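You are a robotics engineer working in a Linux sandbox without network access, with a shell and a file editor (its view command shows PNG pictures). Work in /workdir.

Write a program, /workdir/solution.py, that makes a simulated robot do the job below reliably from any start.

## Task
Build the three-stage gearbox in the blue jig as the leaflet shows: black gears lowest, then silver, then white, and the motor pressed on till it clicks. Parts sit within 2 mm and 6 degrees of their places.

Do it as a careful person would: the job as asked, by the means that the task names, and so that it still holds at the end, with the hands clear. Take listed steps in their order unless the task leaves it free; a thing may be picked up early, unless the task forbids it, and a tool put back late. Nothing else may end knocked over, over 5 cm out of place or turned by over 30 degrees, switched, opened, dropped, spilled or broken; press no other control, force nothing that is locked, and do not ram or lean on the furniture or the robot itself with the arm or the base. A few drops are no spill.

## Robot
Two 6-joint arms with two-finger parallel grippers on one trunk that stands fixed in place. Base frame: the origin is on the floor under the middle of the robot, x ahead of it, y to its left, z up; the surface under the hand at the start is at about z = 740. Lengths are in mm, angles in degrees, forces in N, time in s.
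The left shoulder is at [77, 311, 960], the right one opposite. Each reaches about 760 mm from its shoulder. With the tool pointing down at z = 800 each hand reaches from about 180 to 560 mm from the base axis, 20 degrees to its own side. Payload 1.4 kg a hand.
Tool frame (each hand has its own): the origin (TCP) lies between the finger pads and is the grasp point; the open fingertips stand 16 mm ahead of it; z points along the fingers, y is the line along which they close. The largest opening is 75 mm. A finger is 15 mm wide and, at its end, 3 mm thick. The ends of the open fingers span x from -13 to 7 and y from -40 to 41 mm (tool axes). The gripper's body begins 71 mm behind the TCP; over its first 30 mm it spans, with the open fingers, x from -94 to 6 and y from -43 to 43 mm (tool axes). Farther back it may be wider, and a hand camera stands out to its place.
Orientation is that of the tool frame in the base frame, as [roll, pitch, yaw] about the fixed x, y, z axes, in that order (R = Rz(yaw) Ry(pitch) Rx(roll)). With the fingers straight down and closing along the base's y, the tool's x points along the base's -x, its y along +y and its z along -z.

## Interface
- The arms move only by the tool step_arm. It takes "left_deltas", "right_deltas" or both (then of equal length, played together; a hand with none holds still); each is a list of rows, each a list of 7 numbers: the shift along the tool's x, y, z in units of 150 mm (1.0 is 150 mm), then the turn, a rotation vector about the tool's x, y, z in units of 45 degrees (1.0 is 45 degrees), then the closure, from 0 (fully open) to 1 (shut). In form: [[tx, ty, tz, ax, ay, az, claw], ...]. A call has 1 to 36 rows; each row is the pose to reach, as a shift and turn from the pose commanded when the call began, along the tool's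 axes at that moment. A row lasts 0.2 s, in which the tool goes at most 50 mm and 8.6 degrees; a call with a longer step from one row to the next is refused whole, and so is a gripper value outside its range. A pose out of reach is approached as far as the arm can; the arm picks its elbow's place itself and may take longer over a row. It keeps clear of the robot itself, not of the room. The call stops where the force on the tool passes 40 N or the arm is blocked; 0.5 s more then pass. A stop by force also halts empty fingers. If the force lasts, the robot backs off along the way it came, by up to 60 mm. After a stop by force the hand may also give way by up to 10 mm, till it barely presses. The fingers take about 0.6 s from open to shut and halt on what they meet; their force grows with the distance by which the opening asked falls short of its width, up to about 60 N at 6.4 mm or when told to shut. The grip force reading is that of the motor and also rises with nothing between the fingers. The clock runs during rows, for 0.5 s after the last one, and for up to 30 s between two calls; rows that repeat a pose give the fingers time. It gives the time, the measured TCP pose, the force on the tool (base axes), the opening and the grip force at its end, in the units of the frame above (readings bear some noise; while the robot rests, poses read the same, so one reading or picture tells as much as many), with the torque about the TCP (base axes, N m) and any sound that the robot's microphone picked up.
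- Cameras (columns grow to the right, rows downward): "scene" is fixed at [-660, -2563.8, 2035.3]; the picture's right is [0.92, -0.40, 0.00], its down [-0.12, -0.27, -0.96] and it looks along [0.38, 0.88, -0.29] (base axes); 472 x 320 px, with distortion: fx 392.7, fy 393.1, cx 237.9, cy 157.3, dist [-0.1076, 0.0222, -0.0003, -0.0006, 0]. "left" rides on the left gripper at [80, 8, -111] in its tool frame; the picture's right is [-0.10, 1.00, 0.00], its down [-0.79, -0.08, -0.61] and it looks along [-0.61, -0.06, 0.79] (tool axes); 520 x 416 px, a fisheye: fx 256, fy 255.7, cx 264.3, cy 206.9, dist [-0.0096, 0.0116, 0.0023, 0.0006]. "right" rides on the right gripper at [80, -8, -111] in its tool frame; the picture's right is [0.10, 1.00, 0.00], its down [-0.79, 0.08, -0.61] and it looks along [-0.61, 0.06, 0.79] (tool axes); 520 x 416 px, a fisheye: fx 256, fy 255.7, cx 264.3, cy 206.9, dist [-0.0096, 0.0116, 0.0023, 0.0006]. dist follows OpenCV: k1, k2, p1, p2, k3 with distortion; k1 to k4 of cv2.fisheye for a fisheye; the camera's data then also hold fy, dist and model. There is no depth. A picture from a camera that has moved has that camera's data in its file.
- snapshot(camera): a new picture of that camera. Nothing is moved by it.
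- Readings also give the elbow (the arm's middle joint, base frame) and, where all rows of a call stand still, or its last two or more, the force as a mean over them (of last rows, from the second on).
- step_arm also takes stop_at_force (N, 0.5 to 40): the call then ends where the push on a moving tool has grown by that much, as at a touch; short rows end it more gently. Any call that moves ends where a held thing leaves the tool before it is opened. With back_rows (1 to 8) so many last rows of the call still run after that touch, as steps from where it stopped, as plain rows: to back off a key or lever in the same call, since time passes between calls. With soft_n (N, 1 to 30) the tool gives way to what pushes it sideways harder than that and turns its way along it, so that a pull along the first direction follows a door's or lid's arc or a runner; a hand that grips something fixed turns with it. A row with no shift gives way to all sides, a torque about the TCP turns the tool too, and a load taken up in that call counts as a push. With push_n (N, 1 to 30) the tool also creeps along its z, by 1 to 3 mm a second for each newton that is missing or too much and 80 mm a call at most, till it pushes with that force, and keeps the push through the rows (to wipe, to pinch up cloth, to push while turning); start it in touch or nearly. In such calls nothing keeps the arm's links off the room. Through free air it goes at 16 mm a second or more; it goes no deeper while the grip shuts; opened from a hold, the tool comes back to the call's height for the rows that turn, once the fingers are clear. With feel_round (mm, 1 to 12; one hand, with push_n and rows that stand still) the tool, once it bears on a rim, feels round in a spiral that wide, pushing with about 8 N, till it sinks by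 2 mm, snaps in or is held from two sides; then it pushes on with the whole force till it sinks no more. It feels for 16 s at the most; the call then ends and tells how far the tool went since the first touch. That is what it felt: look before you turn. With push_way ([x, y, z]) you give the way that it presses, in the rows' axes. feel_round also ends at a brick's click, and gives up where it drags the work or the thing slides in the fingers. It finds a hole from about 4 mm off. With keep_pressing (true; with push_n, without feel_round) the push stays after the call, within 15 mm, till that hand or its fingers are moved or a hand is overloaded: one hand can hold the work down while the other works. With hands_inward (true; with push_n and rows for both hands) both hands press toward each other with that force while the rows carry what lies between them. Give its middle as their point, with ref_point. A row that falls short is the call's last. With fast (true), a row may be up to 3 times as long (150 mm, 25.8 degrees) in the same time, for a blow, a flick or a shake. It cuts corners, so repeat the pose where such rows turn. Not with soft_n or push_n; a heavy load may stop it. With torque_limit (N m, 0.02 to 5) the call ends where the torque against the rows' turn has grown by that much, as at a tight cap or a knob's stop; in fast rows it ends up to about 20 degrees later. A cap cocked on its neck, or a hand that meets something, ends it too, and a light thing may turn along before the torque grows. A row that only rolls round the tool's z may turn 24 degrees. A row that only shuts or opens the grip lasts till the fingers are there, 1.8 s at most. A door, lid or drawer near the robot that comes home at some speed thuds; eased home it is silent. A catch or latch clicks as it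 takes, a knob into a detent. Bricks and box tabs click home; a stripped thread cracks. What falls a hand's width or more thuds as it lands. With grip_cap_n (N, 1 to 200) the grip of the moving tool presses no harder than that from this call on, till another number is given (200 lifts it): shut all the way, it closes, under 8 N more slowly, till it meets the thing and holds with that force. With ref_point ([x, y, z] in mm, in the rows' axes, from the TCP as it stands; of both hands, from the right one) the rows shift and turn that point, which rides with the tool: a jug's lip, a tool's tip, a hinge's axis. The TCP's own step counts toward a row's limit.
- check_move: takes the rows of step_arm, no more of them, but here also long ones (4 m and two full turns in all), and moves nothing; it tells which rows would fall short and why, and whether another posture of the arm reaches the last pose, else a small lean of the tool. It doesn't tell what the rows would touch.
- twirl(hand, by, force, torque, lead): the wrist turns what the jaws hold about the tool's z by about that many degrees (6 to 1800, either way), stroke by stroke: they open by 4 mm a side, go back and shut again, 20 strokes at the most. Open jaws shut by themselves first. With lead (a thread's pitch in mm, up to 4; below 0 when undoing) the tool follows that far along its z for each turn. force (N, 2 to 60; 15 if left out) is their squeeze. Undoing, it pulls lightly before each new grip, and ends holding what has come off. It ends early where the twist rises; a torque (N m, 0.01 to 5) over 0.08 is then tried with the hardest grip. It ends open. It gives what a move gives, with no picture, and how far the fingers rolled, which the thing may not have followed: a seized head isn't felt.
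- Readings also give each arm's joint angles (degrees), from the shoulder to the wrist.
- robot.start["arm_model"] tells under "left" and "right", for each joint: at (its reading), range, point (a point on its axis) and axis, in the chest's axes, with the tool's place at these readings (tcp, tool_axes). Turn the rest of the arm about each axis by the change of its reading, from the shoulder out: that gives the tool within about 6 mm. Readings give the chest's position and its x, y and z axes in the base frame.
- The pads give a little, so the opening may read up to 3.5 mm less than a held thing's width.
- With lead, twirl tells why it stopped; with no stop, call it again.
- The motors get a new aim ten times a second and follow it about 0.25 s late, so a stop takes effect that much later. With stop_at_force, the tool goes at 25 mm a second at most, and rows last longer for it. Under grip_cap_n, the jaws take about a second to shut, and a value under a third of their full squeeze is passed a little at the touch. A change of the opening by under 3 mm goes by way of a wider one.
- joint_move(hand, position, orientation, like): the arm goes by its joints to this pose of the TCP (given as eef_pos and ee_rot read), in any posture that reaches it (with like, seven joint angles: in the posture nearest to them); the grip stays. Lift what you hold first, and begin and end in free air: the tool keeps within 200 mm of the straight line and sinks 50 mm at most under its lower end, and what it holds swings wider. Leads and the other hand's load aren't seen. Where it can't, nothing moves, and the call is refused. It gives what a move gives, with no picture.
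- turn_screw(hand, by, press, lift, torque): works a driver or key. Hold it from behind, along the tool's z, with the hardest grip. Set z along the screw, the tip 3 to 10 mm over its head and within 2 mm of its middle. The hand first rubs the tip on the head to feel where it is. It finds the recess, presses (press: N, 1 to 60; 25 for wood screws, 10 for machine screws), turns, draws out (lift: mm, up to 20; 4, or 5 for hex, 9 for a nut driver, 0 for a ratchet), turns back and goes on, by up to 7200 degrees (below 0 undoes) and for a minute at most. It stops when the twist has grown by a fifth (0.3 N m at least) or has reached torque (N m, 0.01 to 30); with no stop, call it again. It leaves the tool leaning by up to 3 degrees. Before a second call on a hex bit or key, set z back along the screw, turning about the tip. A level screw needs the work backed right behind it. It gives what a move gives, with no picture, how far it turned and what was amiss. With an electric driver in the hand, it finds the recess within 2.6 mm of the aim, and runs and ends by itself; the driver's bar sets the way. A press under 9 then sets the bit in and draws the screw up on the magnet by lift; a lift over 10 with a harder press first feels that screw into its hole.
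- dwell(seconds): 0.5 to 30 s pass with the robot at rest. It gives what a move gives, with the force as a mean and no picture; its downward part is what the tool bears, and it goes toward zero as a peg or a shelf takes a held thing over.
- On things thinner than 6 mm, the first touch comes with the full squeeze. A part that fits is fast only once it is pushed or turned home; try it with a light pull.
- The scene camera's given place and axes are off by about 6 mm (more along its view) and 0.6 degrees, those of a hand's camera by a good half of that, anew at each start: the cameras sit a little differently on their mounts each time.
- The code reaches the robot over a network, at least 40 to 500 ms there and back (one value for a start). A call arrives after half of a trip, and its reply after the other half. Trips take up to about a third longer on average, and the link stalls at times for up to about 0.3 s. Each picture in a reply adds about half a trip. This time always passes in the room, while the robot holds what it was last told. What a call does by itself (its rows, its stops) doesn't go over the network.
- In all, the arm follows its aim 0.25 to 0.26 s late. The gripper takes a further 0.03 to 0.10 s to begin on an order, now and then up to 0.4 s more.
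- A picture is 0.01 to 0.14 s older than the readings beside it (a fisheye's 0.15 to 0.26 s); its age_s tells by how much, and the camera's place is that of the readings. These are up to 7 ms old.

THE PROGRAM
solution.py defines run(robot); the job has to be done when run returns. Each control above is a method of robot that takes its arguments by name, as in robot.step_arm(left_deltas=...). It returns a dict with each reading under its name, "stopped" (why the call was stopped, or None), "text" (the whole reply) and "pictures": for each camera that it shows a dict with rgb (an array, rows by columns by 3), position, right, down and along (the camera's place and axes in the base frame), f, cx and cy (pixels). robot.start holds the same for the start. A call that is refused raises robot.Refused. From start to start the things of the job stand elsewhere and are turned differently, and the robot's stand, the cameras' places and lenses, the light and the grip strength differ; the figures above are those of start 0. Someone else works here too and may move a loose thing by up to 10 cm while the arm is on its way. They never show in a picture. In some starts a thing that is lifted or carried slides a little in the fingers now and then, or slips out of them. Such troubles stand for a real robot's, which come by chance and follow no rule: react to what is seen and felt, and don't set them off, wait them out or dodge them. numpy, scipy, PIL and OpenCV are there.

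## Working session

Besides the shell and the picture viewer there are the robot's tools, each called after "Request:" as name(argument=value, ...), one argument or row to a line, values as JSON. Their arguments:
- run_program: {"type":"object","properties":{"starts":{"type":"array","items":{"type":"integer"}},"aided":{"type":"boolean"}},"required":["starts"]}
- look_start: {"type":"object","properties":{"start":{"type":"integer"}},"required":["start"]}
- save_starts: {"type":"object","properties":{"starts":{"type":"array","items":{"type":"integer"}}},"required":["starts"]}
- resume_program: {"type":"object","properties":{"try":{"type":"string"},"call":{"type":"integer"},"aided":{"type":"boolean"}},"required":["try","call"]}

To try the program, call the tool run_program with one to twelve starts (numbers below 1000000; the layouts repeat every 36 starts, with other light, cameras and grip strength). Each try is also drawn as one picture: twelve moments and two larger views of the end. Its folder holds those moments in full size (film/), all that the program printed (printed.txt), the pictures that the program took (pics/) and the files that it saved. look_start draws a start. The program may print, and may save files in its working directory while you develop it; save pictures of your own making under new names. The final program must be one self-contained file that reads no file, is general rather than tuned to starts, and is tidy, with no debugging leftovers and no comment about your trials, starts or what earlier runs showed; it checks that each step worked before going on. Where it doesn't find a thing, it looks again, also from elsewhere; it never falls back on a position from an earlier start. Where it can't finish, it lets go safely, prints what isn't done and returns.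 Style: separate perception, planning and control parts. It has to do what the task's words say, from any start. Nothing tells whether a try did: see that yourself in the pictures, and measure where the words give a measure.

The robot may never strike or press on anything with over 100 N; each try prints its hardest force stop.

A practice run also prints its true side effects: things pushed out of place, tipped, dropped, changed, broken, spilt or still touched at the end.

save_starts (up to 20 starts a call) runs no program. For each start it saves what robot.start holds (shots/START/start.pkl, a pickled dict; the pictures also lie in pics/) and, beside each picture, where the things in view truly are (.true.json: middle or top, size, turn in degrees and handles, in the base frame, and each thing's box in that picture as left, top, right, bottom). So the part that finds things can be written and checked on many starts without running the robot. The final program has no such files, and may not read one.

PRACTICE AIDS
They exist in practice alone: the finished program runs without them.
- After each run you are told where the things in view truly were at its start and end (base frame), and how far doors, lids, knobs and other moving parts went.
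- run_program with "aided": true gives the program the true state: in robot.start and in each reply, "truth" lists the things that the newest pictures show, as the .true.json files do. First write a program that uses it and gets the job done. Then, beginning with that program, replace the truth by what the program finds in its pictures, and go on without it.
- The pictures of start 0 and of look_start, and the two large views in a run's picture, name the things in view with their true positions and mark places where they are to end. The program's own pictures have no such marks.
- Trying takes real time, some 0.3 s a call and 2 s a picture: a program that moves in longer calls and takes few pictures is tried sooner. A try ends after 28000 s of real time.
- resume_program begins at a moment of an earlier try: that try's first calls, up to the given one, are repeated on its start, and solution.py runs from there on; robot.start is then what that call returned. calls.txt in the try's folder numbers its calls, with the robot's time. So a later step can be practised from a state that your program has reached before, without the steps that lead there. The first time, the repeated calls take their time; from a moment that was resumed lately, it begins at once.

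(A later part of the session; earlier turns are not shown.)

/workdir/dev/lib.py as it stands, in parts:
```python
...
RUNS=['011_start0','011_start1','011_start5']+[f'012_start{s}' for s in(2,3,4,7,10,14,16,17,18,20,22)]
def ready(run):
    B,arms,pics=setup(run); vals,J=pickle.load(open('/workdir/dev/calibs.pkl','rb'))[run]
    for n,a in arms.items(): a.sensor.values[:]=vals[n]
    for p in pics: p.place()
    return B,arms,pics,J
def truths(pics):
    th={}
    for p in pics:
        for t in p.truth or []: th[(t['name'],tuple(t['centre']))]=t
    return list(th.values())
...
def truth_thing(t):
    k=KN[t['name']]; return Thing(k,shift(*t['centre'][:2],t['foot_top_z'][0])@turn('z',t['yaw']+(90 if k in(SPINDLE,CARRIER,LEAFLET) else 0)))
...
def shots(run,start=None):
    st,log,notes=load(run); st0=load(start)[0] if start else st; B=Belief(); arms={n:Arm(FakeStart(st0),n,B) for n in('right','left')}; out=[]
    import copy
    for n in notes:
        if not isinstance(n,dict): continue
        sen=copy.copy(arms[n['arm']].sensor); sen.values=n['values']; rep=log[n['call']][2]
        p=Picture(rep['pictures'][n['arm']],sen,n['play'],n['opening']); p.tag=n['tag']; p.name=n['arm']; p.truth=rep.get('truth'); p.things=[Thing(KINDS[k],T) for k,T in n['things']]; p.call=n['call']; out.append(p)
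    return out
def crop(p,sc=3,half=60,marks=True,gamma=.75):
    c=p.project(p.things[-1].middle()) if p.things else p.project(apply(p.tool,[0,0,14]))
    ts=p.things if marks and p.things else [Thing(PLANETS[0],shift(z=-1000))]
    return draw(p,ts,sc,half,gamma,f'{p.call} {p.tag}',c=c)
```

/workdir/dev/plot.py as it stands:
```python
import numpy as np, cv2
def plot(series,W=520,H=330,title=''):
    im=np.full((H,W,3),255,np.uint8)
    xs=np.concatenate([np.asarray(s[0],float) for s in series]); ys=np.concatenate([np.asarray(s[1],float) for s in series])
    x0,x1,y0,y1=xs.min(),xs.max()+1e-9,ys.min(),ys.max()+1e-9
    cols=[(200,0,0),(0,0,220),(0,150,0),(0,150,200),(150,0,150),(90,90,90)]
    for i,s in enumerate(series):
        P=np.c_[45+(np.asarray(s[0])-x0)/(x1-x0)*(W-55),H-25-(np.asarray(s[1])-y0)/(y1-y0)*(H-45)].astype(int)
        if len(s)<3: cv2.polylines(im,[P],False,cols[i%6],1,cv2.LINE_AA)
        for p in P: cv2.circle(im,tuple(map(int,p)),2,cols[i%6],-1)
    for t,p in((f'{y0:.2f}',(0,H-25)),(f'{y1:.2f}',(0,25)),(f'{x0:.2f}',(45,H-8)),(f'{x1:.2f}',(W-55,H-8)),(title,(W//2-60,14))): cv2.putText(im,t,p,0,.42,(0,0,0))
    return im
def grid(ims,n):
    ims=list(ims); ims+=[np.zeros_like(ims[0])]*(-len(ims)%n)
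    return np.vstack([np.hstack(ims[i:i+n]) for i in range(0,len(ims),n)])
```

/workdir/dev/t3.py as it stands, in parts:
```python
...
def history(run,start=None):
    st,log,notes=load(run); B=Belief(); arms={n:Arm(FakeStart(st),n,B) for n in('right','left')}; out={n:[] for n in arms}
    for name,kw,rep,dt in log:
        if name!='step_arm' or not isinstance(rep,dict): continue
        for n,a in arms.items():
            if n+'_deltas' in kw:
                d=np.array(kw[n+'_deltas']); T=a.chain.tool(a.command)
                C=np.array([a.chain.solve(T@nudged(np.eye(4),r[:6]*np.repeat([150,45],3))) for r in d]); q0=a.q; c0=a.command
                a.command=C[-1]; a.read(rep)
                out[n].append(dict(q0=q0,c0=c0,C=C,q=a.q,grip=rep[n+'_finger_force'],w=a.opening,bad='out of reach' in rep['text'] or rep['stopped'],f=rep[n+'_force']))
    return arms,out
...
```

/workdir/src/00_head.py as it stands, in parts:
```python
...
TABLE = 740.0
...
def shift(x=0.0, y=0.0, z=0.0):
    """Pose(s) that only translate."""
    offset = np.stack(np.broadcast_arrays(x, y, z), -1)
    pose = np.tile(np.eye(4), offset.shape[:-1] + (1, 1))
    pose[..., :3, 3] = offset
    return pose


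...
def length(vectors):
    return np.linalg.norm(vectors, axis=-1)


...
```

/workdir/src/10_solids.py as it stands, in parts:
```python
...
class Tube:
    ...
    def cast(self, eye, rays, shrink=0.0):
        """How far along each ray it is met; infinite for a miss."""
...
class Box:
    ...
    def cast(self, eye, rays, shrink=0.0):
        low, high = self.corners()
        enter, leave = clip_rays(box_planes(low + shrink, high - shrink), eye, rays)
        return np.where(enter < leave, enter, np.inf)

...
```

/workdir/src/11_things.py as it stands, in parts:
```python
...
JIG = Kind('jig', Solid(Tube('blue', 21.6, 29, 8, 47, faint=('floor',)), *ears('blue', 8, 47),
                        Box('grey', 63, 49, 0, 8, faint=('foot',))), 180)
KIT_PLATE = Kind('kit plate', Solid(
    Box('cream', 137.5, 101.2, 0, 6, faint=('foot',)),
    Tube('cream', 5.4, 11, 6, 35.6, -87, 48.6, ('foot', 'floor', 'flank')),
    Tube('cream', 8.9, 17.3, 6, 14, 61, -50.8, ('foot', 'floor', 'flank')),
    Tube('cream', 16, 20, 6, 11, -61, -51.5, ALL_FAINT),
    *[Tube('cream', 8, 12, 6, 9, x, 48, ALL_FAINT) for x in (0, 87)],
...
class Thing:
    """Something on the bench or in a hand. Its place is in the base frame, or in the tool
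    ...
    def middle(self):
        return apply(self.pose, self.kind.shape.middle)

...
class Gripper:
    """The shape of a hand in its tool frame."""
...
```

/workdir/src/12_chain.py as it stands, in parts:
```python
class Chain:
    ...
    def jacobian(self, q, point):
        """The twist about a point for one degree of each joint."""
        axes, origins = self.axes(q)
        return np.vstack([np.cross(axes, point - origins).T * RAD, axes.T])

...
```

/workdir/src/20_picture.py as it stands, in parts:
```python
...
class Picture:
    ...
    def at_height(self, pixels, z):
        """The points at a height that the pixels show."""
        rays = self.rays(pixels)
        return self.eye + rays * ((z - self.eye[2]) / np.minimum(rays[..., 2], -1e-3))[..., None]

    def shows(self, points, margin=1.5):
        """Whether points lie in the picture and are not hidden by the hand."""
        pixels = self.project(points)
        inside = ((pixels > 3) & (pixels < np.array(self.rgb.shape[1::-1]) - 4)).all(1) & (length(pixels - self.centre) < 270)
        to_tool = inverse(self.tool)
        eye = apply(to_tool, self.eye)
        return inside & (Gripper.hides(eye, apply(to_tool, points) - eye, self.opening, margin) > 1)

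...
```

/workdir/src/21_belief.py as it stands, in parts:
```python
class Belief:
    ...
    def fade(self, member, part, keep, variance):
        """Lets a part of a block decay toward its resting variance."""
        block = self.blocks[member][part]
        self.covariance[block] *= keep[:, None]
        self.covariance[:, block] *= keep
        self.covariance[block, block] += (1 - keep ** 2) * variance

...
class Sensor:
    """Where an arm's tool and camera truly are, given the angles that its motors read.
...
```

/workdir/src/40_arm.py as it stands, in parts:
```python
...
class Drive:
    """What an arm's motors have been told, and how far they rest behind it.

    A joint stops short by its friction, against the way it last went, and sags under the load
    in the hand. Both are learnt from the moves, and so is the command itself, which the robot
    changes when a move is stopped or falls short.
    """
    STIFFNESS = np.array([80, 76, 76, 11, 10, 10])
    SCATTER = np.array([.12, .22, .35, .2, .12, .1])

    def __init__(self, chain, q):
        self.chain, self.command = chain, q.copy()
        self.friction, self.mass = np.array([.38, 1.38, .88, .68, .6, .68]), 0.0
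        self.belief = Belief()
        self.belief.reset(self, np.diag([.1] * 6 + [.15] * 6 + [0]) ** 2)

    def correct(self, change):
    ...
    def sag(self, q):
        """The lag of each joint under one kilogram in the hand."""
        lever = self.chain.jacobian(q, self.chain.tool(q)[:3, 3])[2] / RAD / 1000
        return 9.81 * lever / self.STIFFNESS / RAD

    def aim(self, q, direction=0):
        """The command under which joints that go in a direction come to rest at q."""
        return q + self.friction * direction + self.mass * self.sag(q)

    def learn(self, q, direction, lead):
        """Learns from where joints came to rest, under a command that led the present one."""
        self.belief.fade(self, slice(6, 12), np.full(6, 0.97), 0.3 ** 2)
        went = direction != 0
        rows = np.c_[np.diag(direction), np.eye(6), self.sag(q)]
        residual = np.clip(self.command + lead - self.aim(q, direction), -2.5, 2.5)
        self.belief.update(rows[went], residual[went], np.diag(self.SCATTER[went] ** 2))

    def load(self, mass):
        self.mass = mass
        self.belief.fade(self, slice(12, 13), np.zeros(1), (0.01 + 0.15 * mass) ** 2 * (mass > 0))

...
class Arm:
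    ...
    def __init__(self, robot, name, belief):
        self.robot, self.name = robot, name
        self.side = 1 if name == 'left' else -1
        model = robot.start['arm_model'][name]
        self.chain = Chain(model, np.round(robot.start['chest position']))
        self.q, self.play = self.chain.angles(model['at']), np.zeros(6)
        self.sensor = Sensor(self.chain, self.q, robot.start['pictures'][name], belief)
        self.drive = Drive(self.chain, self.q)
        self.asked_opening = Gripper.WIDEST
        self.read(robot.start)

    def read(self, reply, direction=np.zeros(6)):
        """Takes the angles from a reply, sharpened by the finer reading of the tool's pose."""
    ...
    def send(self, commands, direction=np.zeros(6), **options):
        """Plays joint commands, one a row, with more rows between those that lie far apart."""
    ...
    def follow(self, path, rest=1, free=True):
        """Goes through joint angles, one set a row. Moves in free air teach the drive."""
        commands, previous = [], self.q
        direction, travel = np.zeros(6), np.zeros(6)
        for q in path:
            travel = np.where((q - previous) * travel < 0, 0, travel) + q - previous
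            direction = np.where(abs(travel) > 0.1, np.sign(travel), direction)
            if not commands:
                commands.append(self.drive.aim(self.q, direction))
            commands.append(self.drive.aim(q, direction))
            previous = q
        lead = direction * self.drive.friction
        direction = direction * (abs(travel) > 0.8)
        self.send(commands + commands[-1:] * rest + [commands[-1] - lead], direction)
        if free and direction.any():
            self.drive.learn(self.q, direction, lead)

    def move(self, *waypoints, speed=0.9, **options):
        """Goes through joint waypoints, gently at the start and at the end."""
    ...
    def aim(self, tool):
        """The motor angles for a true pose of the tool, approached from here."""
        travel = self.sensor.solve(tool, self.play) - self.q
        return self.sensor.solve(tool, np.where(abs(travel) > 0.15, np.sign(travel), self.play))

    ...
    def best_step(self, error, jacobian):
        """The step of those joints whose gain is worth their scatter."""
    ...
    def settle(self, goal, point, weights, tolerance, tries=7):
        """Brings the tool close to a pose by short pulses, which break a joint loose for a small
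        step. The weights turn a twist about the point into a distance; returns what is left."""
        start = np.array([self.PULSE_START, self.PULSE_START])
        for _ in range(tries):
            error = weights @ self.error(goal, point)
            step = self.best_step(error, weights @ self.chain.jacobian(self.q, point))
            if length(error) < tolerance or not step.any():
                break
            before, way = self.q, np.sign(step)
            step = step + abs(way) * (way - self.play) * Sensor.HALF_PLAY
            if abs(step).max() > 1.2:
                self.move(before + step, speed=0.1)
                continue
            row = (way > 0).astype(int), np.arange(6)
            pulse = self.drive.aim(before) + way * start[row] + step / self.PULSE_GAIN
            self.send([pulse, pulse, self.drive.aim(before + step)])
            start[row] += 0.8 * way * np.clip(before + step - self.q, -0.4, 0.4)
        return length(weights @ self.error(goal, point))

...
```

```bash
cd /workdir/dev; sed -i 's/a\.command/a.drive.command/g' t3.py; cat > t8.py <<'E'
from t3 import *
arms,H=history(sys.argv[1]); n=sys.argv[2]; a,b=map(int,sys.argv[3].split(':'))
for i,h in list(enumerate(H[n]))[a:b]:
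    print(i,len(h['C']),'q',h['q'].round(1),'L',h['C'][-2]-h['q0'],'dq',h['q']-h['q0'],'end',h['C'][-1]-h['q'],round(h['grip']))
E
python3 t8.py 023_start3 left 12:42; python3 t8.py 023_start3 right 12:50
```

```text
12 3 q [-9.2 42.4 77.5 40.6  3.   2.5] L [ 0.1  -0.13 -0.1  -0.17  0.21 -2.23] dq [-0.01 -0.02  0.03  0.02  0.01 -1.38] end [ 0.11 -0.1  -0.13 -0.18  0.2   0.28] 0
13 3 q [-9.2 42.4 77.4 40.2  3.   3.4] L [ 0.1  -0.13 -0.1  -0.98  0.21  1.95] dq [ 0.02  0.01 -0.02 -0.31  0.01  0.92] end [ 0.08 -0.14 -0.08  0.03  0.2  -0.25] 0
14 3 q [-9.2 42.4 77.4 40.4  3.   3.4] L [ 0.1  -0.13 -0.1   1.09  0.22 -0.38] dq [ 0.    0.03  0.    0.11 -0.01 -0.03] end [ 0.09 -0.15 -0.1   0.02  0.22 -0.35] 0
15 3 q [-9.2 42.4 77.4 40.4  3.   2.9] L [ 0.1  -0.13 -0.1  -0.17  0.21 -1.34] dq [-0.    0.    0.   -0.    0.01 -0.49] end [ 0.1  -0.13 -0.1  -0.17  0.2  -0.24] 0
16 3 q [-9.2 42.4 77.4 40.3  3.   3.3] L [ 0.1  -0.13 -0.1  -0.17  0.21  1.13] dq [ 0.02  0.   -0.01 -0.   -0.02  0.4 ] end [ 0.08 -0.13 -0.09 -0.16  0.23 -0.33] 0
17 3 q [-9.2 42.4 77.4 40.8  3.   2.6] L [ 0.1  -0.13 -0.1   1.06  0.22 -1.41] dq [ 0.02 -0.05  0.01  0.42  0.   -0.71] end [ 0.08 -0.08 -0.11 -0.41  0.21 -0.14] 0
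18 2 q [-9.2 42.4 77.4 40.8  3.1  2.6] L [ 0.08 -0.08 -0.11 -0.41  0.21 -0.14] dq [ 0.01 -0.01  0.   -0.01  0.1   0.  ] end [ 0.07 -0.07 -0.11 -0.4   0.11 -0.14] 51
19 8 q [-9.2 39.2 75.  46.7  3.1  2.5] L [ 0.14 -5.2  -3.6   6.53  0.25 -0.35] dq [-0.03 -3.19 -2.4   5.9  -0.01 -0.11] end [ 0.16 -0.66 -0.46 -0.    0.26 -0.25] 51
20 18 q [-32.5  63.9  21.8  73.8   1.6  -2.2] L [-23.25  26.46 -55.48  26.68  -2.34  -5.1 ] dq [-23.26  24.7  -53.21  27.1   -1.5   -4.66] end [ 0.39  0.36 -1.41  0.19 -0.06  0.31] 51
21 13 q [-31.6  64.1  29.8  65.6   1.4  -1. ] L [ 1.24  1.81  7.91 -9.33 -1.14  1.68] dq [ 0.86  0.25  7.92 -8.11 -0.18  1.16] end [ 0.01  0.18 -0.77 -0.56 -0.16 -0.2 ] 51
22 7 q [-31.6  64.6  29.   65.7   2.3  -1.7] L [ 0.3   1.82 -1.22 -1.18  2.02 -1.32] dq [ 0.05  0.47 -0.71  0.02  0.88 -0.67] end [ 0.26 -0.06 -0.45 -0.53  0.35  0.03] 50
23 3 q [-31.5  65.1  28.   66.5   2.6  -1.7] L [ 0.3   2.21 -1.27  1.17  1.77 -0.03] dq [ 0.06  0.51 -1.09  0.8   0.31 -0.01] end [ 0.24 -0.15 -0.1  -0.57  0.41 -0.02] 50
24 3 q [-31.4  66.1  26.   68.    3.1  -1.7] L [ 0.3   2.16 -1.31  0.89  1.78 -0.03] dq [ 0.12  1.   -1.99  1.5   0.5   0.01] end [ 0.18 -0.62  0.77 -1.24  0.12 -0.04] 51
25 3 q [-31.3  66.5  25.   68.6   3.3  -1.7] L [ 0.3   1.8  -1.38  0.54  1.53 -0.03] dq [ 0.05  0.38 -0.94  0.66  0.21  0.01] end [ 0.25 -0.01 -0.37 -0.4   0.29 -0.05] 50
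26 3 q [-31.2  67.1  23.9  69.4   3.6  -1.6] L [ 0.3   1.91 -1.43  0.27  1.52 -0.04] dq [ 0.1   0.62 -1.16  0.75  0.31  0.06] end [ 0.21 -0.16 -0.19 -0.45  0.14 -0.1 ] 51
27 3 q [-31.1  67.2  23.2  70.1   3.9  -1.6] L [ 0.3   1.7  -1.48  0.09  1.49 -0.04] dq [ 0.1  0.1 -0.7  0.7  0.3  0. ] end [ 0.2   0.33 -0.71 -0.29  0.17 -0.04] 51
28 3 q [-31.   67.6  22.6  70.4   4.3  -1.7] L [ 0.3   2.32 -1.55  0.22  1.43 -0.04] dq [ 0.1   0.36 -0.56  0.34  0.39 -0.06] end [ 0.2   0.33 -0.89 -0.16  0.06  0.03] 50
29 3 q [-31.   67.9  22.2  70.7   4.5  -1. ] L [ 0.3   2.43 -1.59  1.21  1.43  1.53] dq [ 0.01  0.33 -0.36  0.32  0.21  0.66] end [ 0.29  0.2  -1.12 -0.02  0.3  -0.17] 51
30 3 q [-31.   67.9  21.1  71.7   4.6  -1.6] L [ 0.3   0.09 -1.49  0.19  1.31 -1.44] dq [ 0.02 -0.   -1.15  0.97  0.06 -0.62] end [ 0.28  0.1  -0.33 -0.78  0.32  0.15] 51
31 3 q [-30.9  69.1  19.8  72.2   4.6  -1.6] L [ 0.3   3.21 -1.72 -0.87  0.22 -0.04] dq [ 0.08  1.17 -1.26  0.53  0.01  0.02] end [ 0.23 -0.18 -0.32 -0.53  0.22 -0.06] 51
32 3 q [-30.8  69.1  19.4  72.7   5.2  -0.9] L [ 0.3   0.18 -1.66  1.19  1.74  1.3 ] dq [ 0.12 -0.   -0.41  0.5   0.61  0.73] end [ 0.18  0.18 -1.25 -0.03  0.   -0.32] 51
33 3 q [-30.7  70.3  17.4  73.8   5.2  -1.9] L [ 0.3   2.47 -1.84  0.39  0.23 -2.01] dq [ 0.08  1.2  -1.99  1.11 -0.01 -1.03] end [ 0.23 -0.49  0.28 -0.78  0.24  0.09] 50
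34 3 q [-30.6  70.5  14.6  76.3   5.8  -1. ] L [ 0.3   0.29 -1.88  1.03  1.61  1.57] dq [ 0.08  0.28 -2.85  2.51  0.6   0.88] end [ 0.22  0.01  0.96 -1.94  0.05 -0.15] 50
35 8 q [-30.6  72.9  11.9  77.3   5.6  -1. ] L [ 0.3   3.33 -2.45 -0.7  -0.83 -0.04] dq [ 0.06  2.35 -2.62  0.91 -0.2   0.02] end [ 0.24 -0.47  0.32 -0.98  0.2  -0.06] 51
36 7 q [-30.5  76.3   5.2  81.1   5.6  -1. ] L [ 0.3   3.43 -3.2   1.12  0.25 -0.04] dq [ 0.04  3.38 -6.79  3.84  0.04 -0.02] end [ 0.26 -1.38  3.77 -2.81  0.2  -0.02] 51
37 21 q [-31.9  63.6  31.2  64.1   1.8  -1.6] L [ -1.68 -13.79  27.73 -19.96  -4.98  -1.24] dq [ -1.34 -12.69  26.08 -17.02  -3.81  -0.59] end [ 0.03  0.28  0.8  -2.2  -0.34  0.04] 50
38 2 q [-31.9  63.7  31.1  63.1   1.8  -1.6] L [ 0.03  0.28  0.8  -2.2  -0.34  0.04] dq [ 0.01  0.06 -0.09 -0.98 -0.01  0.01] end [ 0.02  0.21  0.89 -1.22 -0.33  0.03] 0
39 8 q [-31.7  63.5  23.4  70.2   1.9  -1.6] L [ 0.33 -1.57 -8.07  7.6   0.16 -0.01] dq [ 0.15 -0.17 -7.7   7.09  0.1  -0.02] end [ 0.17 -0.03  0.36 -0.16  0.05  0.01] 0
40 12 q [-31.6  63.8  21.6  70.9   1.9  -1.6] L [ 0.31  1.36 -0.06 -0.58  0.15 -0.02] dq [ 0.13  0.29 -1.84  0.75 -0.01  0.02] end [ 0.18 -0.31  1.12 -0.68  0.16 -0.03] 0
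41 28 q [65.2 23.3 63.8 93.3  0.4  0.4] L [ 97.36 -42.11  43.34  22.87  -2.08   2.43] dq [ 96.8  -40.51  42.2   22.43  -1.49   1.98] end [ 0.18 -0.25  0.33 -0.26  0.24 -0.24] 0
12 3 q [47.2 42.8 84.5 26.8 15.8 29.3] L [ 0.06  2.51 -0.34 -0.11  0.02 -2.  ] dq [-0.07  0.89  0.07 -0.05 -0.04 -1.04] end [ 0.13 -0.39 -0.38 -0.08  0.06  0.24] 0
13 3 q [47.3 42.8 84.4 26.2 15.8 30.2] L [ 0.06 -0.23 -0.32 -1.28  0.02  1.77] dq [ 0.07  0.03 -0.04 -0.62  0.04  0.91] end [-0.   -0.26 -0.28  0.26 -0.01 -0.23] 0
14 3 q [47.3 42.8 84.5 26.3 15.8 29.2] L [ 0.06 -0.23 -0.32  1.43  0.02 -1.81] dq [ 0.05 -0.04  0.04  0.13 -0.02 -0.99] end [ 0.01 -0.19 -0.36  0.23  0.05  0.21] 0
15 3 q [47.4 42.8 84.3 26.6 16.4 30.4] L [ 0.06 -0.22 -0.32  1.5   1.4   2.15] dq [ 0.07  0.04 -0.1   0.29  0.61  1.19] end [-0.01 -0.27 -0.22 -0.07 -0.2  -0.12] 0
16 3 q [47.4 42.9 84.3 26.9 16.3 30.4] L [ 0.06 -0.23 -0.32  1.38  0.02  0.04] dq [-0.02  0.01 -0.    0.27 -0.08 -0.01] end [ 0.08 -0.24 -0.32 -0.16  0.11  0.05] 0
17 2 q [47.4 42.8 84.3 26.8 16.2 30.4] L [ 0.08 -0.24 -0.32 -0.16  0.11  0.05] dq [ 0.02 -0.02 -0.01 -0.1  -0.12  0.02] end [ 0.06 -0.22 -0.3  -0.06  0.22  0.03] 50
18 9 q [47.3 38.5 82.6 32.4 16.2 30.3] L [-0.   -6.47 -2.97  5.92  0.18 -0.02] dq [-0.09 -4.29 -1.72  5.69 -0.02 -0.09] end [ 0.09 -0.82 -0.55 -0.34  0.2   0.08] 50
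19 19 q [ 32.7  55.5  41.6  56.2  -9.8 -24.4] L [-14.97  17.57 -40.31  22.07 -26.75 -55.43] dq [-14.64  16.95 -40.97  23.74 -25.96 -54.72] end [ 0.13 -0.76 -0.05 -1.07 -0.1   0.09] 50
20 8 q [ 33.   55.7  42.5  54.2  -9.7 -24.2] L [ 0.8   1.31  1.45 -3.44 -0.09  1.03] dq [ 0.32  0.25  0.88 -1.95  0.09  0.2 ] end [ 0.   -0.32 -0.14 -0.88 -0.19  0.04] 50
21 3 q [ 33.   56.5  42.6  54.6  -9.1 -24.2] L [ 0.07  1.88 -0.57  0.5   1.26  0.1 ] dq [0.01 0.79 0.03 0.33 0.58 0.01] end [ 0.06 -0.91 -0.54 -0.77 -0.32  0.1 ] 51
22 3 q [ 33.   56.5  42.6  53.9  -9.1 -23.6] L [ 0.07 -0.81 -0.52 -1.88 -0.17  1.36] dq [-0.02 -0.02  0.08 -0.71  0.01  0.62] end [ 0.09 -0.8  -0.59 -0.24 -0.18 -0.18] 51
23 3 q [ 33.   56.5  42.6  54.4  -9.1 -23.5] L [ 0.07 -0.82 -0.52  0.84 -0.18  0.1 ] dq [-0.03 -0.03 -0.    0.51 -0.    0.08] end [ 0.09 -0.78 -0.51 -0.7  -0.17  0.02] 51
24 3 q [ 33.   56.5  42.6  54.3  -9.5 -24.3] L [ 0.07 -0.82 -0.51 -0.72 -1.43 -1.74] dq [ 0.01  0.02 -0.04 -0.04 -0.39 -0.79] end [ 0.06 -0.83 -0.48 -0.68 -0.1   0.19] 50
25 3 q [ 33.   56.5  42.6  54.3  -9.3 -23.6] L [ 0.07 -0.81 -0.52 -0.72  0.96  1.42] dq [ 0.   -0.    0.04 -0.06  0.18  0.68] end [ 0.06 -0.81 -0.56 -0.66 -0.05 -0.05] 51
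26 3 q [ 33.   56.5  42.5  54.3  -9.4 -24.5] L [ 0.07 -0.81 -0.52  0.25 -0.18 -1.89] dq [-0.    0.03 -0.11  0.07 -0.09 -0.86] end [ 0.07 -0.84 -0.4  -0.66 -0.09  0.12] 51
27 3 q [ 33.   56.5  42.6  54.3  -9.1 -23.5] L [ 0.07 -0.81 -0.52 -0.72  1.01  1.8 ] dq [ 0.03 -0.03  0.07 -0.01  0.29  1.  ] end [ 0.03 -0.78 -0.58 -0.71 -0.18 -0.05] 51
28 3 q [ 33.   56.5  42.6  54.3  -9.6 -24. ] L [ 0.07 -0.82 -0.51 -0.72 -1.6  -1.29] dq [ 0.02 -0.03  0.05 -0.03 -0.49 -0.53] end [ 0.05 -0.78 -0.57 -0.69 -0.11  0.21] 50
29 3 q [ 33.   56.5  42.6  54.3  -9.4 -24. ] L [ 0.07 -0.81 -0.52 -0.72  1.03  0.11] dq [-0.05  0.02 -0.   -0.02  0.18  0.01] end [ 0.11 -0.83 -0.51 -0.7  -0.08  0.09] 51
30 7 q [ 33.   56.8  42.6  54.3  -9.5 -24. ] L [ 0.07  1.45 -0.57 -0.67 -0.18  0.11] dq [ 0.06  0.3   0.01  0.   -0.06  0.  ] end [ 0.01 -0.23 -0.54 -0.69 -0.12  0.11] 50
31 9 q [ 33.1  56.3  44.8  52.   -9.4 -24.4] L [ 0.01 -2.54  2.54 -3.81 -0.23 -1.01] dq [ 0.03 -0.46  2.19 -2.32  0.08 -0.4 ] end [-0.01 -0.7  -0.43 -0.83 -0.31  0.18] 51
32 2 q [ 33.   56.3  44.9  51.9  -9.5 -24.4] L [-0.01 -0.7  -0.43 -0.83 -0.31  0.18] dq [-0.05 -0.03  0.08 -0.09 -0.1   0.02] end [ 0.04 -0.67 -0.52 -0.75 -0.21  0.16] 0
33 8 q [ 33.   54.9  41.3  56.9  -9.5 -24.4] L [ 0.02 -3.07 -5.04  6.07 -0.13  0.08] dq [-0.02 -1.42 -3.61  4.98  0.01 -0.03] end [ 0.04 -0.27 -0.71  0.47 -0.14  0.11] 0
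34 31 q [-29.7  26.7 104.3  26.1 -15.9 -39.7] L [-63.19 -26.9   63.74 -31.87  -7.2  -15.99] dq [-62.72 -28.18  63.01 -30.8   -6.37 -15.29] end [-0.02 -0.09 -0.04 -0.39 -0.14  0.09] 0
35 14 q [-38.2  30.5  98.   31.7 -18.8 -49.2] L [-8.63  5.24 -6.18  4.92 -3.41 -9.98] dq [-8.48  3.8  -6.31  5.61 -2.94 -9.49] end [ 0.32  0.07 -0.64 -0.01  0.18  0.31] 0
36 9 q [-38.2  34.5  98.1  27.6 -18.4 -49.4] L [ 0.2   5.36 -1.07 -5.06  1.29 -1.02] dq [-0.04  3.96  0.09 -4.11  0.43 -0.24] end [ 0.24  0.04 -0.39 -0.28  0.23  0.02] 0
37 7 q [-38.2  34.4  98.1  27.  -18.4 -50.6] L [ 0.18  0.02  0.   -1.49 -0.05 -1.81] dq [ 0.   -0.02  0.02 -0.61 -0.02 -1.17] end [ 0.17  0.04 -0.02 -0.21 -0.03  0.17] 0
38 2 q [-38.2  34.4  98.1  27.  -18.4 -50.6] L [ 0.17  0.04 -0.02 -0.21 -0.03  0.17] dq [ 0.   -0.   -0.02  0.09 -0.02  0.02] end [ 0.17  0.04 -0.   -0.29 -0.02  0.15] 50
39 9 q [-38.1  29.9  96.5  33.2 -18.4 -50.5] L [ 0.24 -6.6  -2.82  6.8  -0.16  0.24] dq [ 0.09 -4.57 -1.58  6.14  0.01  0.1 ] end [ 0.15 -0.66 -0.49 -0.01 -0.17  0.15] 50
40 31 q [35.2 50.3 46.9 52.7  3.6  3. ] L [ 73.35  21.3  -48.91  17.68  22.63  54.22] dq [ 73.37  20.41 -49.64  19.57  21.99  53.5 ] end [-0.48 -0.48 -0.04 -1.19  0.01 -0.08] 50
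41 8 q [34.3 50.7 47.7 50.7  3.3  2. ] L [-1.56  1.82  1.03 -3.26 -0.89 -1.65] dq [-0.95  0.43  0.81 -2.1  -0.27 -1.01] end [-0.16  0.01 -0.56 -0.44  0.01  0.16] 50
42 3 q [34.2 51.5 47.6 51.2  2.6  2.6] L [-0.22  2.05 -0.71  0.86 -1.74  1.53] dq [-0.12  0.78 -0.06  0.53 -0.73  0.58] end [-0.1  -0.59 -0.62 -0.67  0.11 -0.09] 50
43 3 q [34.1 51.5 47.7 50.7  2.   2.6] L [-0.22 -0.27 -0.69 -1.72 -1.31 -0.06] dq [-0.06 -0.01  0.06 -0.53 -0.59 -0.02] end [-0.17 -0.26 -0.75 -0.25  0.22 -0.03] 50
44 3 q [34.1 51.4 47.7 50.7  2.   2.5] L [-0.22 -0.27 -0.69  0.66  0.04 -0.06] dq [-0.   -0.02  0.05  0.    0.02 -0.07] end [-0.22 -0.24 -0.74 -0.18  0.01  0.01] 50
45 3 q [34.1 51.5 47.7 50.8  2.1  2.8] L [-0.22 -0.27 -0.69  0.84  0.04  1.02] dq [ 0.04  0.03 -0.02  0.11  0.08  0.3 ] end [-0.26 -0.3  -0.67 -0.34 -0.04 -0.13] 50
46 3 q [34.1 51.5 47.6 51.1  2.1  2.2] L [-0.22 -0.27 -0.69  0.85  0.04 -1.37] dq [-0.02  0.01 -0.08  0.3  -0.02 -0.61] end [-0.21 -0.28 -0.61 -0.61  0.06  0.18] 50
47 3 q [34.1 51.5 47.7 51.   2.1  3. ] L [-0.22 -0.27 -0.69 -1.41  0.04  1.62] dq [ 0.01 -0.02  0.05 -0.12  0.01  0.8 ] end [-0.23 -0.25 -0.74 -0.58  0.02 -0.2 ] 50
48 3 q [34.1 51.4 47.7 51.   2.   2.2] L [-0.22 -0.27 -0.69 -0.5  -0.8  -1.77] dq [-0.04 -0.02  0.02  0.02 -0.11 -0.81] end [-0.19 -0.25 -0.71 -0.52 -0.01 -0.  ] 50
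49 7 q [34.1 51.6 47.7 51.   1.9  2.2] L [-0.22  1.81 -0.71 -0.47  0.04 -0.06] dq [-0.02  0.2   0.03 -0.02 -0.07 -0.  ] end [-0.2   0.22 -0.72 -0.45  0.11 -0.05] 50
```

```bash
cd /workdir/dev; cat > t9.py <<'E'
from lib import *
P=shots('023_start3'); S=[p for p in P if p.tag=='cal'][:12:3]+[p for p in P if p.tag!='cal'][:7]+[[p for p in P if p.tag=='hover'][1]]
cv2.imwrite('/workdir/view/a.png',grid([crop(p,2.6,72,False) for p in S],4))
E
python3 t9.py
```

```text
(no output)
```

View /workdir/view/a.png

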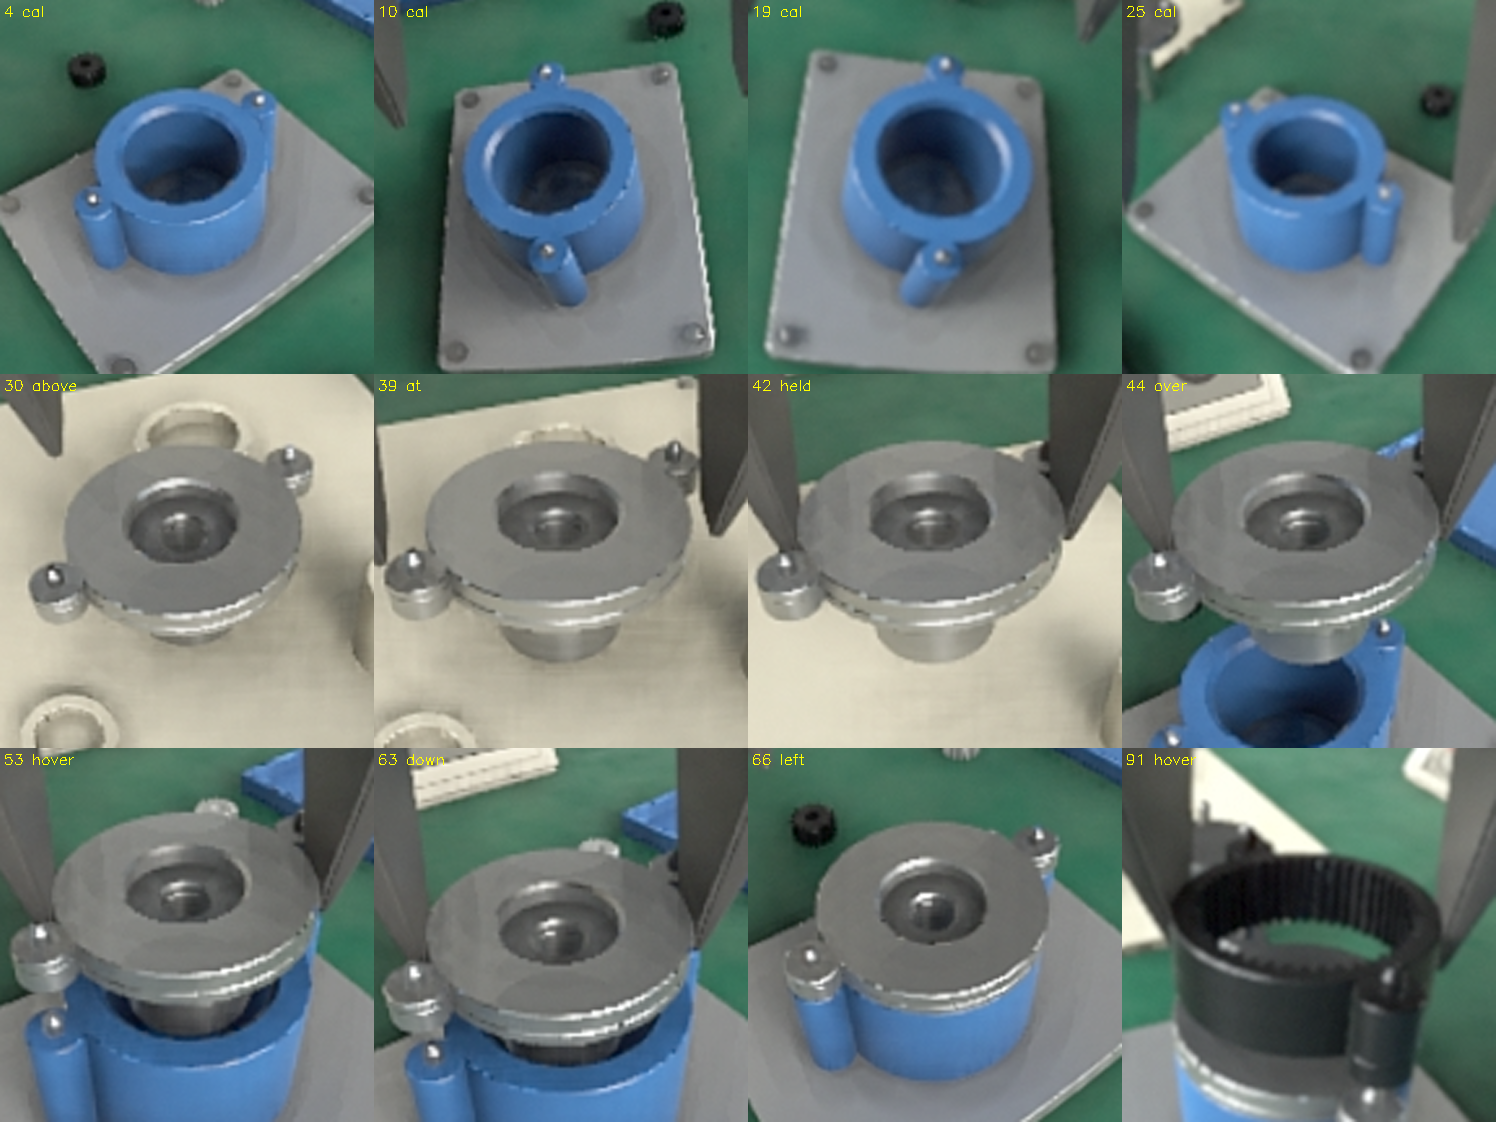

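```bash
cd /workdir; python3 - <<'E'
p='/workdir/src/40_arm.py'; s=open(p).read()
s=s.replace("""        self.belief.fade(self, slice(6, 12), np.full(6, 0.97), 0.3 ** 2)
""","")
s=s.replace("np.diag([.1] * 6 + [.15] * 6 + [0]) ** 2","np.diag([.1] * 6 + [0] * 7) ** 2")
s=s.replace("SCATTER = np.array([.12, .22, .35, .2, .12, .1])","SAG = np.array([0, -.13, -.12, 0, 0, 0])\n    SCATTER = np.array([.15, .35, .5, .3, .2, .15])")
s=s.replace("return q + self.friction * direction + self.mass * self.sag(q)","return q + self.friction * direction + self.SAG + self.mass * self.sag(q)")
s=s.replace("(0.01 + 0.15 * mass) ** 2 * (mass > 0)","(0.15 * mass) ** 2")
a=s.index("        start = np.array([self.PULSE_START"); b=s.index("        return length(weights @ self.error(goal, point))")
s=s[:a]+'''        for _ in range(tries):
            error = weights @ self.error(goal, point)
            step = self.best_step(error, weights @ self.chain.jacobian(self.q, point))
            if length(error) < tolerance or not step.any():
                break
            way = np.sign(step)
            wanted = self.q + step + abs(way) * (way - self.play) * Sensor.HALF_PLAY
            if abs(step).max() > 1.2:
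                self.move(wanted, speed=0.1)
                continue
            entry = (way > 0).astype(int), np.arange(6)
            pulse = self.drive.aim(self.q) + way * self.pulse_start[entry] + step / self.PULSE_GAIN
            self.send([pulse, pulse, self.drive.aim(wanted)])
            self.pulse_start[entry] += way * np.clip(wanted - self.q, -0.35, 0.35)
'''+s[b:]
s=s.replace("        self.asked_opening = Gripper.WIDEST\n        self.read(robot.start)","        self.pulse_start = np.tile(self.PULSE_START, (2, 1))\n        self.asked_opening = Gripper.WIDEST\n        self.read(robot.start)")
s=s.replace("        lead = direction * self.drive.friction\n","        if abs(path[-1] - self.q).max() > 10:\n            self.pulse_start[:] = self.PULSE_START\n        lead = direction * self.drive.friction\n")
s=s.replace("0.65\n","0.7\n")
open(p,'w').write(s)
E
cd dev; cat > s1.py <<'E'
from lib import *
data={}
for r in RUNS:
    B,arms,pics,J=ready(r); things=[truth_thing(t) for t in truths(pics) if t['tilt']<1]+[Thing(JIG,J),Thing(KIT_PLATE,J@shift(258,0))]
    hands=[]
    for p in pics:
        if p.tag!='survey': continue
        px=np.mgrid[0:520,0:416].reshape(2,-1).T.astype(float); G=p.at_height(px,TABLE); rgb=p.rgb[px[:,1].astype(int),px[:,0].astype(int)]
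        ok=p.shows(G,4)&(length(G-p.eye)<520)&(G[:,0]>290); green=ok&(rgb[:,1]>1.3*rgb[:,0])&(rgb[:,1]>1.05*rgb[:,2])
        if green.sum()<500: continue
        mat=np.median(rgb[green],0); hands.append(np.r_[mat,p.rgb[380:400,240:280].mean((0,1))])
        rays=p.rays(px[ok]); best=np.full(len(rays),np.inf); lab=np.full(len(rays),-1); names=[]
        for t in things:
            near=length(np.cross(rays,t.middle()-p.eye))<t.kind.shape.extent; d,i=p.cast(t,rays[near]); idx=np.flatnonzero(near); m=d<best[idx]
            best[idx[m]]=d[m]; lab[idx[m]]=len(names)+i[m]; names+=[t.kind.name+':'+q.material for q in t.kind.shape.pieces]
        un=sorted(set(names)); L=np.full((416,520),-2,np.int16); L[px[ok,1].astype(int),px[ok,0].astype(int)]=np.r_[[un.index(n) for n in names],-1][lab]
        for k,n in [(-1,'mat')]+list(enumerate(un)):
            m=cv2.erode((L==k).astype(np.uint8),np.ones((3,3) if k>=0 else (9,9),np.uint8))>0
            if n=='mat': m&=(p.rgb[...,1]>1.1*p.rgb[...,0])&(p.rgb[...,2]<1.1*p.rgb[...,1])
            if m.sum()>5: v=p.rgb[m]; data.setdefault(n,[]).append((r,p.name,mat,v[np.random.permutation(len(v))[:400]]))
    H=np.array(hands); print(r,H[:7].mean(0).round(),H[:7].std(0).round(1),H[7:].mean(0).round(),H[7:].std(0).round(1))
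pickle.dump(data,open('colours.pkl','wb'))
E
python3 s1.py; cat > s2.py <<'E'
from lib import *
data=pickle.load(open('colours.pkl','rb'))
def feat(v,mat):
    l=np.log(v+8)-np.log(mat+8); return np.c_[l.mean(1),l[:,1]-l[:,0],l[:,2]-l[:,1]]
for n,d in sorted(data.items()):
    F=[feat(v,m) for r,c,m,v in d]; A=np.vstack(F); M=np.array([np.median(f,0) for f in F])
    print('%-22s'%n,len(d),'pix',*np.percentile(A,[5,50,95],0).T,'| med',np.percentile(M[:,0],[0,5,50,95,100]))
E
python3 s2.py
```

```text
011_start0 [ 54. 110.  87.  86.  85.  85.] [ 1.2  1.7  1.7 11.4 11.  11. ] [ 51. 104.  80.  75.  73.  72.] [ 3.1  6.2  4.9 11.8 11.5 11.4]
011_start1 [44. 95. 77. 80. 83. 85.] [ 3.9  8.1  6.4 13.1 13.4 13.7] [46. 93. 71. 67. 64. 63.] [ 2.   4.6  3.4 13.6 13.1 12.8]
011_start5 [ 51. 109.  88.  66.  68.  70.] [1.7 3.2 2.5 5.9 6.  6.2] [ 55. 120.  97.  70.  74.  77.] [1.7 5.3 4.  6.1 6.3 6.6]
012_start2 [38. 87. 70. 57. 60. 62.] [4.  8.3 6.7 7.9 8.3 8.6] [40. 89. 69. 56. 57. 58.] [3.7 7.1 5.8 4.4 4.5 4.5]
012_start3 [40. 88. 66. 92. 92. 88.] [ 4.3  7.5  5.8 11.8 11.7 11.2] [41. 88. 65. 86. 84. 79.] [ 6.3 11.2  8.5 12.5 12.2 11.5]
012_start4 [37. 77. 60. 83. 82. 81.] [4.7 8.4 6.6 7.9 7.6 7.4] [35. 70. 52. 60. 54. 52.] [5.5 9.9 7.6 3.7 3.4 3.3]
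012_start7 [49. 99. 76. 68. 67. 66.] [3.2 5.7 4.3 6.5 6.4 6.3] [48. 95. 70. 64. 59. 56.] [ 2.9  5.9  4.6 10.1  9.5  9.1]
012_start10 [42. 87. 67. 60. 59. 57.] [3.9 7.8 5.8 8.1 7.7 7.4] [48. 97. 75. 70. 68. 66.] [3.4 6.6 5.2 9.8 9.5 9.3]
012_start14 [37. 86. 67. 64. 67. 68.] [ 3.3  6.9  5.5 10.8 11.3 11.5] [43. 97. 77. 61. 63. 65.] [ 2.6  4.7  4.1 10.5 10.8 11.1]
012_start16 [43. 90. 74. 84. 84. 89.] [ 5.5  9.9  8.3 12.8 12.7 13.1] [37. 82. 67. 64. 65. 69.] [ 4.2  7.4  6.3 10.9 11.1 11.5]
012_start17 [38. 79. 64. 51. 49. 51.] [2.4 4.4 3.6 7.2 7.  7.3] [32. 73. 60. 45. 47. 50.] [3.5 7.5 5.9 6.9 7.1 7.3]
012_start18 [45. 96. 76. 83. 85. 86.] [ 3.1  5.5  4.6 10.5 10.6 10.7] [ 46. 102.  80.  77.  80.  81.] [ 3.6  8.9  7.  13.5 14.  14.1]
012_start20 [30. 72. 60. 60. 65. 71.] [ 4.1  8.8  7.7  8.9  9.4 10.1] [29. 65. 52. 69. 68. 71.] [ 3.7  7.5  6.  14.1 14.  14.6]
012_start22 [37. 81. 63. 67. 69. 70.] [5.2 9.5 7.9 4.7 4.8 5. ] [40. 88. 68. 71. 73. 73.] [ 6.6 13.6 10.5 15.6 15.8 15.8]
bearing:red            20 pix [-0.21  0.11  0.61] [-1.61 -1.12 -0.62] [0.13 0.19 0.24] | med [-0.03 -0.01  0.13  0.35  0.49]
bearing:steel          52 pix [-0.73 -0.05  0.69] [-1.05 -0.62 -0.12] [0.03 0.18 0.25] | med [-0.82 -0.44 -0.03  0.37  0.45]
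black planet:black     119 pix [-1.62 -0.87 -0.36] [-0.67 -0.54  0.02] [0.02 0.24 0.5 ] | med [-1.63 -1.16 -0.87 -0.63 -0.45]
black ring:black       73 pix [-1.88 -1.03 -0.46] [-0.64 -0.51 -0.11] [0.04 0.21 0.29] | med [-1.68 -1.54 -1.02 -0.72 -0.7 ]
black ring:steel       4 pix [-1.1  -0.53 -0.05] [-0.64 -0.6  -0.56] [0.23 0.28 0.33] | med [-0.99 -0.95 -0.57 -0.4  -0.39]
carrier:pin            15 pix [-0.29  0.19  0.78] [-0.69 -0.63 -0.57] [0.16 0.22 0.26] | med [-0.3  -0.24  0.27  0.6   0.62]
carrier:steel          80 pix [-0.18  0.1   0.58] [-0.7  -0.64 -0.56] [0.16 0.23 0.27] | med [-0.18 -0.13  0.1   0.39  0.8 ]
cover:silver           62 pix [-0.14  0.43  0.83] [-0.7  -0.65 -0.53] [0.15 0.22 0.26] | med [-0.26  0.09  0.43  0.61  0.8 ]
cover:steel            6 pix [0.07 0.33 0.86] [-0.68 -0.65 -0.62] [0.17 0.22 0.25] | med [0.1  0.15 0.34 0.71 0.74]
jig:blue               106 pix [-0.76  0.23  0.56] [-0.33 -0.11  0.02] [0.61 0.71 0.83] | med [-0.45 -0.12  0.23  0.46  0.54]
jig:grey               124 pix [-0.03  0.57  0.77] [-0.67 -0.62 -0.52] [0.21 0.28 0.35] | med [-0.06  0.2   0.57  0.73  0.82]
jig:steel              28 pix [0.11 0.63 1.09] [-0.61 -0.53 -0.32] [0.28 0.38 0.57] | med [0.29 0.37 0.65 0.89 0.93]
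kit plate:cream        132 pix [0.64 1.08 1.24] [-0.74 -0.69 -0.64] [0.1  0.13 0.18] | med [0.47 0.97 1.09 1.24 1.32]
kit plate:steel        113 pix [0.15 0.59 1.02] [-0.72 -0.67 -0.6 ] [0.12 0.16 0.22] | med [-0.08  0.3   0.56  0.84  1.03]
leaflet:paper          79 pix [0.22 1.02 1.25] [-0.72 -0.66 -0.56] [0.13 0.17 0.21] | med [0.49 0.74 1.02 1.19 1.23]
mat                    196 pix [-0.2   0.01  0.15] [-0.15 -0.01  0.14] [-0.03  0.    0.03] | med [-0.01 -0.01  0.01  0.03  0.06]
motor:black            61 pix [-0.92 -0.46  0.04] [-0.72 -0.63 -0.46] [0.09 0.23 0.27] | med [-1.04 -0.73 -0.46 -0.32 -0.24]
motor:olive            54 pix [-0.83 -0.3   0.28] [-0.72 -0.61 -0.43] [0.   0.09 0.22] | med [-1.24 -0.8  -0.32  0.12  0.39]
motor:steel            32 pix [-0.6   0.28  0.77] [-0.72 -0.66 -0.61] [0.18 0.22 0.27] | med [-0.42 -0.29  0.3   0.62  0.75]
silver planet:silver   108 pix [-0.04  0.54  0.83] [-0.67 -0.62 -0.48] [0.17 0.22 0.29] | med [0.14 0.34 0.55 0.7  0.84]
silver ring:silver     42 pix [-0.22  0.44  0.79] [-0.66 -0.61 -0.44] [0.15 0.22 0.25] | med [-0.08  0.07  0.44  0.6   0.62]
spindle:pin            21 pix [-0.13  0.28  1.05] [-0.69 -0.64 -0.58] [0.2  0.23 0.26] | med [-0.25  0.    0.27  0.85  0.88]
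spindle:shaft          50 pix [-0.85 -0.15  0.77] [-0.7  -0.32  0.06] [0.   0.1  0.15] | med [-0.98 -0.78 -0.12  0.72  0.9 ]
spindle:steel          53 pix [-0.09  0.16  0.63] [-0.69 -0.64 -0.53] [0.16 0.23 0.27] | med [-0.12 -0.01  0.18  0.51  0.98]
tray:blue              112 pix [-0.09  0.47  0.63] [-0.24 -0.18 -0.12] [0.64 0.68 0.73] | med [-0.39  0.11  0.47  0.61  0.74]
white planet:white     113 pix [0.29 1.03 1.26] [-0.72 -0.67 -0.6 ] [0.1  0.15 0.2 ] | med [0.32 0.79 1.01 1.15 1.27]
white ring:white       56 pix [0.05 0.9  1.2 ] [-0.72 -0.68 -0.61] [0.09 0.14 0.19] | med [0.1  0.5  0.92 1.09 1.16]
```

```bash
cd /workdir/dev; cat > s2.py <<'E'
from lib import *
data=pickle.load(open('colours.pkl','rb'))
def feat(v,mat):
    c=v/mat*(.47,1,.79); I=c.mean(1); return np.c_[np.log(I+.08),(c[:,1]-c[:,0])/(I+.12),(c[:,2]-c[:,1])/(I+.12)]
for n,d in sorted(data.items()):
    A=np.vstack([feat(v,m) for r,c,m,v in d]); P=np.percentile(A,[7,50,93],0)
    print('%-22s'%n,P[1],(P[1]-P[0])/1.5,(P[2]-P[1])/1.5)
E
python3 s2.py; cat > t10.py <<'E'
from lib import *
P=[p for p in shots('023_start3') if p.tag=='above'][-1:]+[p for p in shots('021_start3') if p.tag in('above','held','hover')][-3:]+[p for p in shots('015_start14','013_start14') if p.tag in('above','hover','left')][:9]+[p for p in shots('016_start14','013_start14') if p.tag in('above','hover','left')][3:6]
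cv2.imwrite('/workdir/view/a.png',grid([crop(p,2.6,62,True) for p in P[1:]],5))
E
python3 t10.py
```

```text
bearing:red            [-0.08 -0.49 -0.02] [0.14 0.32 0.02] [0.27 0.32 0.02]
bearing:steel          [-0.26  0.04 -0.03] [0.39 0.25 0.1 ] [0.45 0.28 0.04]
black planet:black     [-1.11  0.11  0.02] [0.45 0.07 0.14] [0.31 0.29 0.11]
black ring:black       [-1.29  0.14 -0.  ] [0.54 0.07 0.1 ] [0.36 0.19 0.05]
black ring:steel       [-0.75  0.06  0.05] [0.39 0.02 0.02] [0.23 0.02 0.05]
carrier:pin            [-0.02  0.04  0.01] [0.3  0.05 0.03] [0.37 0.03 0.02]
carrier:steel          [-0.12  0.02  0.02] [0.17 0.05 0.04] [0.27 0.04 0.02]
cover:silver           [0.22 0.01 0.  ] [0.33 0.05 0.04] [0.23 0.06 0.03]
cover:steel            [0.12 0.02 0.01] [0.17 0.03 0.03] [0.33 0.02 0.01]
jig:blue               [0.1  0.38 0.59] [0.59 0.07 0.09] [0.19 0.04 0.07]
jig:grey               [0.36 0.04 0.07] [0.34 0.04 0.04] [0.13 0.05 0.05]
jig:steel              [0.42 0.12 0.18] [0.29 0.05 0.07] [0.28 0.08 0.14]
kit plate:cream        [ 0.86 -0.03 -0.08] [0.22 0.04 0.02] [0.11 0.04 0.03]
kit plate:steel        [ 0.38 -0.   -0.05] [0.26 0.05 0.02] [0.27 0.04 0.03]
leaflet:paper          [ 0.81  0.   -0.04] [0.44 0.04 0.02] [0.15 0.05 0.02]
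mat                    [-0.17  0.6  -0.24] [0.12 0.07 0.02] [0.08 0.07 0.02]
motor:black            [-0.68  0.04  0.01] [0.28 0.06 0.07] [0.27 0.08 0.03]
motor:olive            [-0.52  0.06 -0.12] [0.33 0.07 0.05] [0.35 0.09 0.08]
motor:steel            [ 0.07 -0.    0.01] [0.55 0.05 0.02] [0.29 0.04 0.03]
silver planet:silver   [0.33 0.04 0.01] [0.35 0.04 0.03] [0.17 0.07 0.04]
silver ring:silver     [0.22 0.05 0.01] [0.39 0.04 0.04] [0.22 0.09 0.02]
spindle:pin            [0.06 0.03 0.02] [0.24 0.04 0.02] [0.51 0.03 0.02]
spindle:shaft          [-0.36  0.32 -0.12] [0.38 0.24 0.07] [0.57 0.18 0.04]
spindle:steel          [-0.06  0.02  0.02] [0.15 0.04 0.04] [0.27 0.05 0.02]
tray:blue              [0.33 0.35 0.55] [0.29 0.02 0.03] [0.1  0.02 0.03]
white planet:white     [ 0.82 -0.   -0.06] [0.44 0.04 0.03] [0.15 0.05 0.03]
white ring:white       [ 0.69 -0.01 -0.07] [0.5  0.05 0.03] [0.2  0.04 0.02]
```

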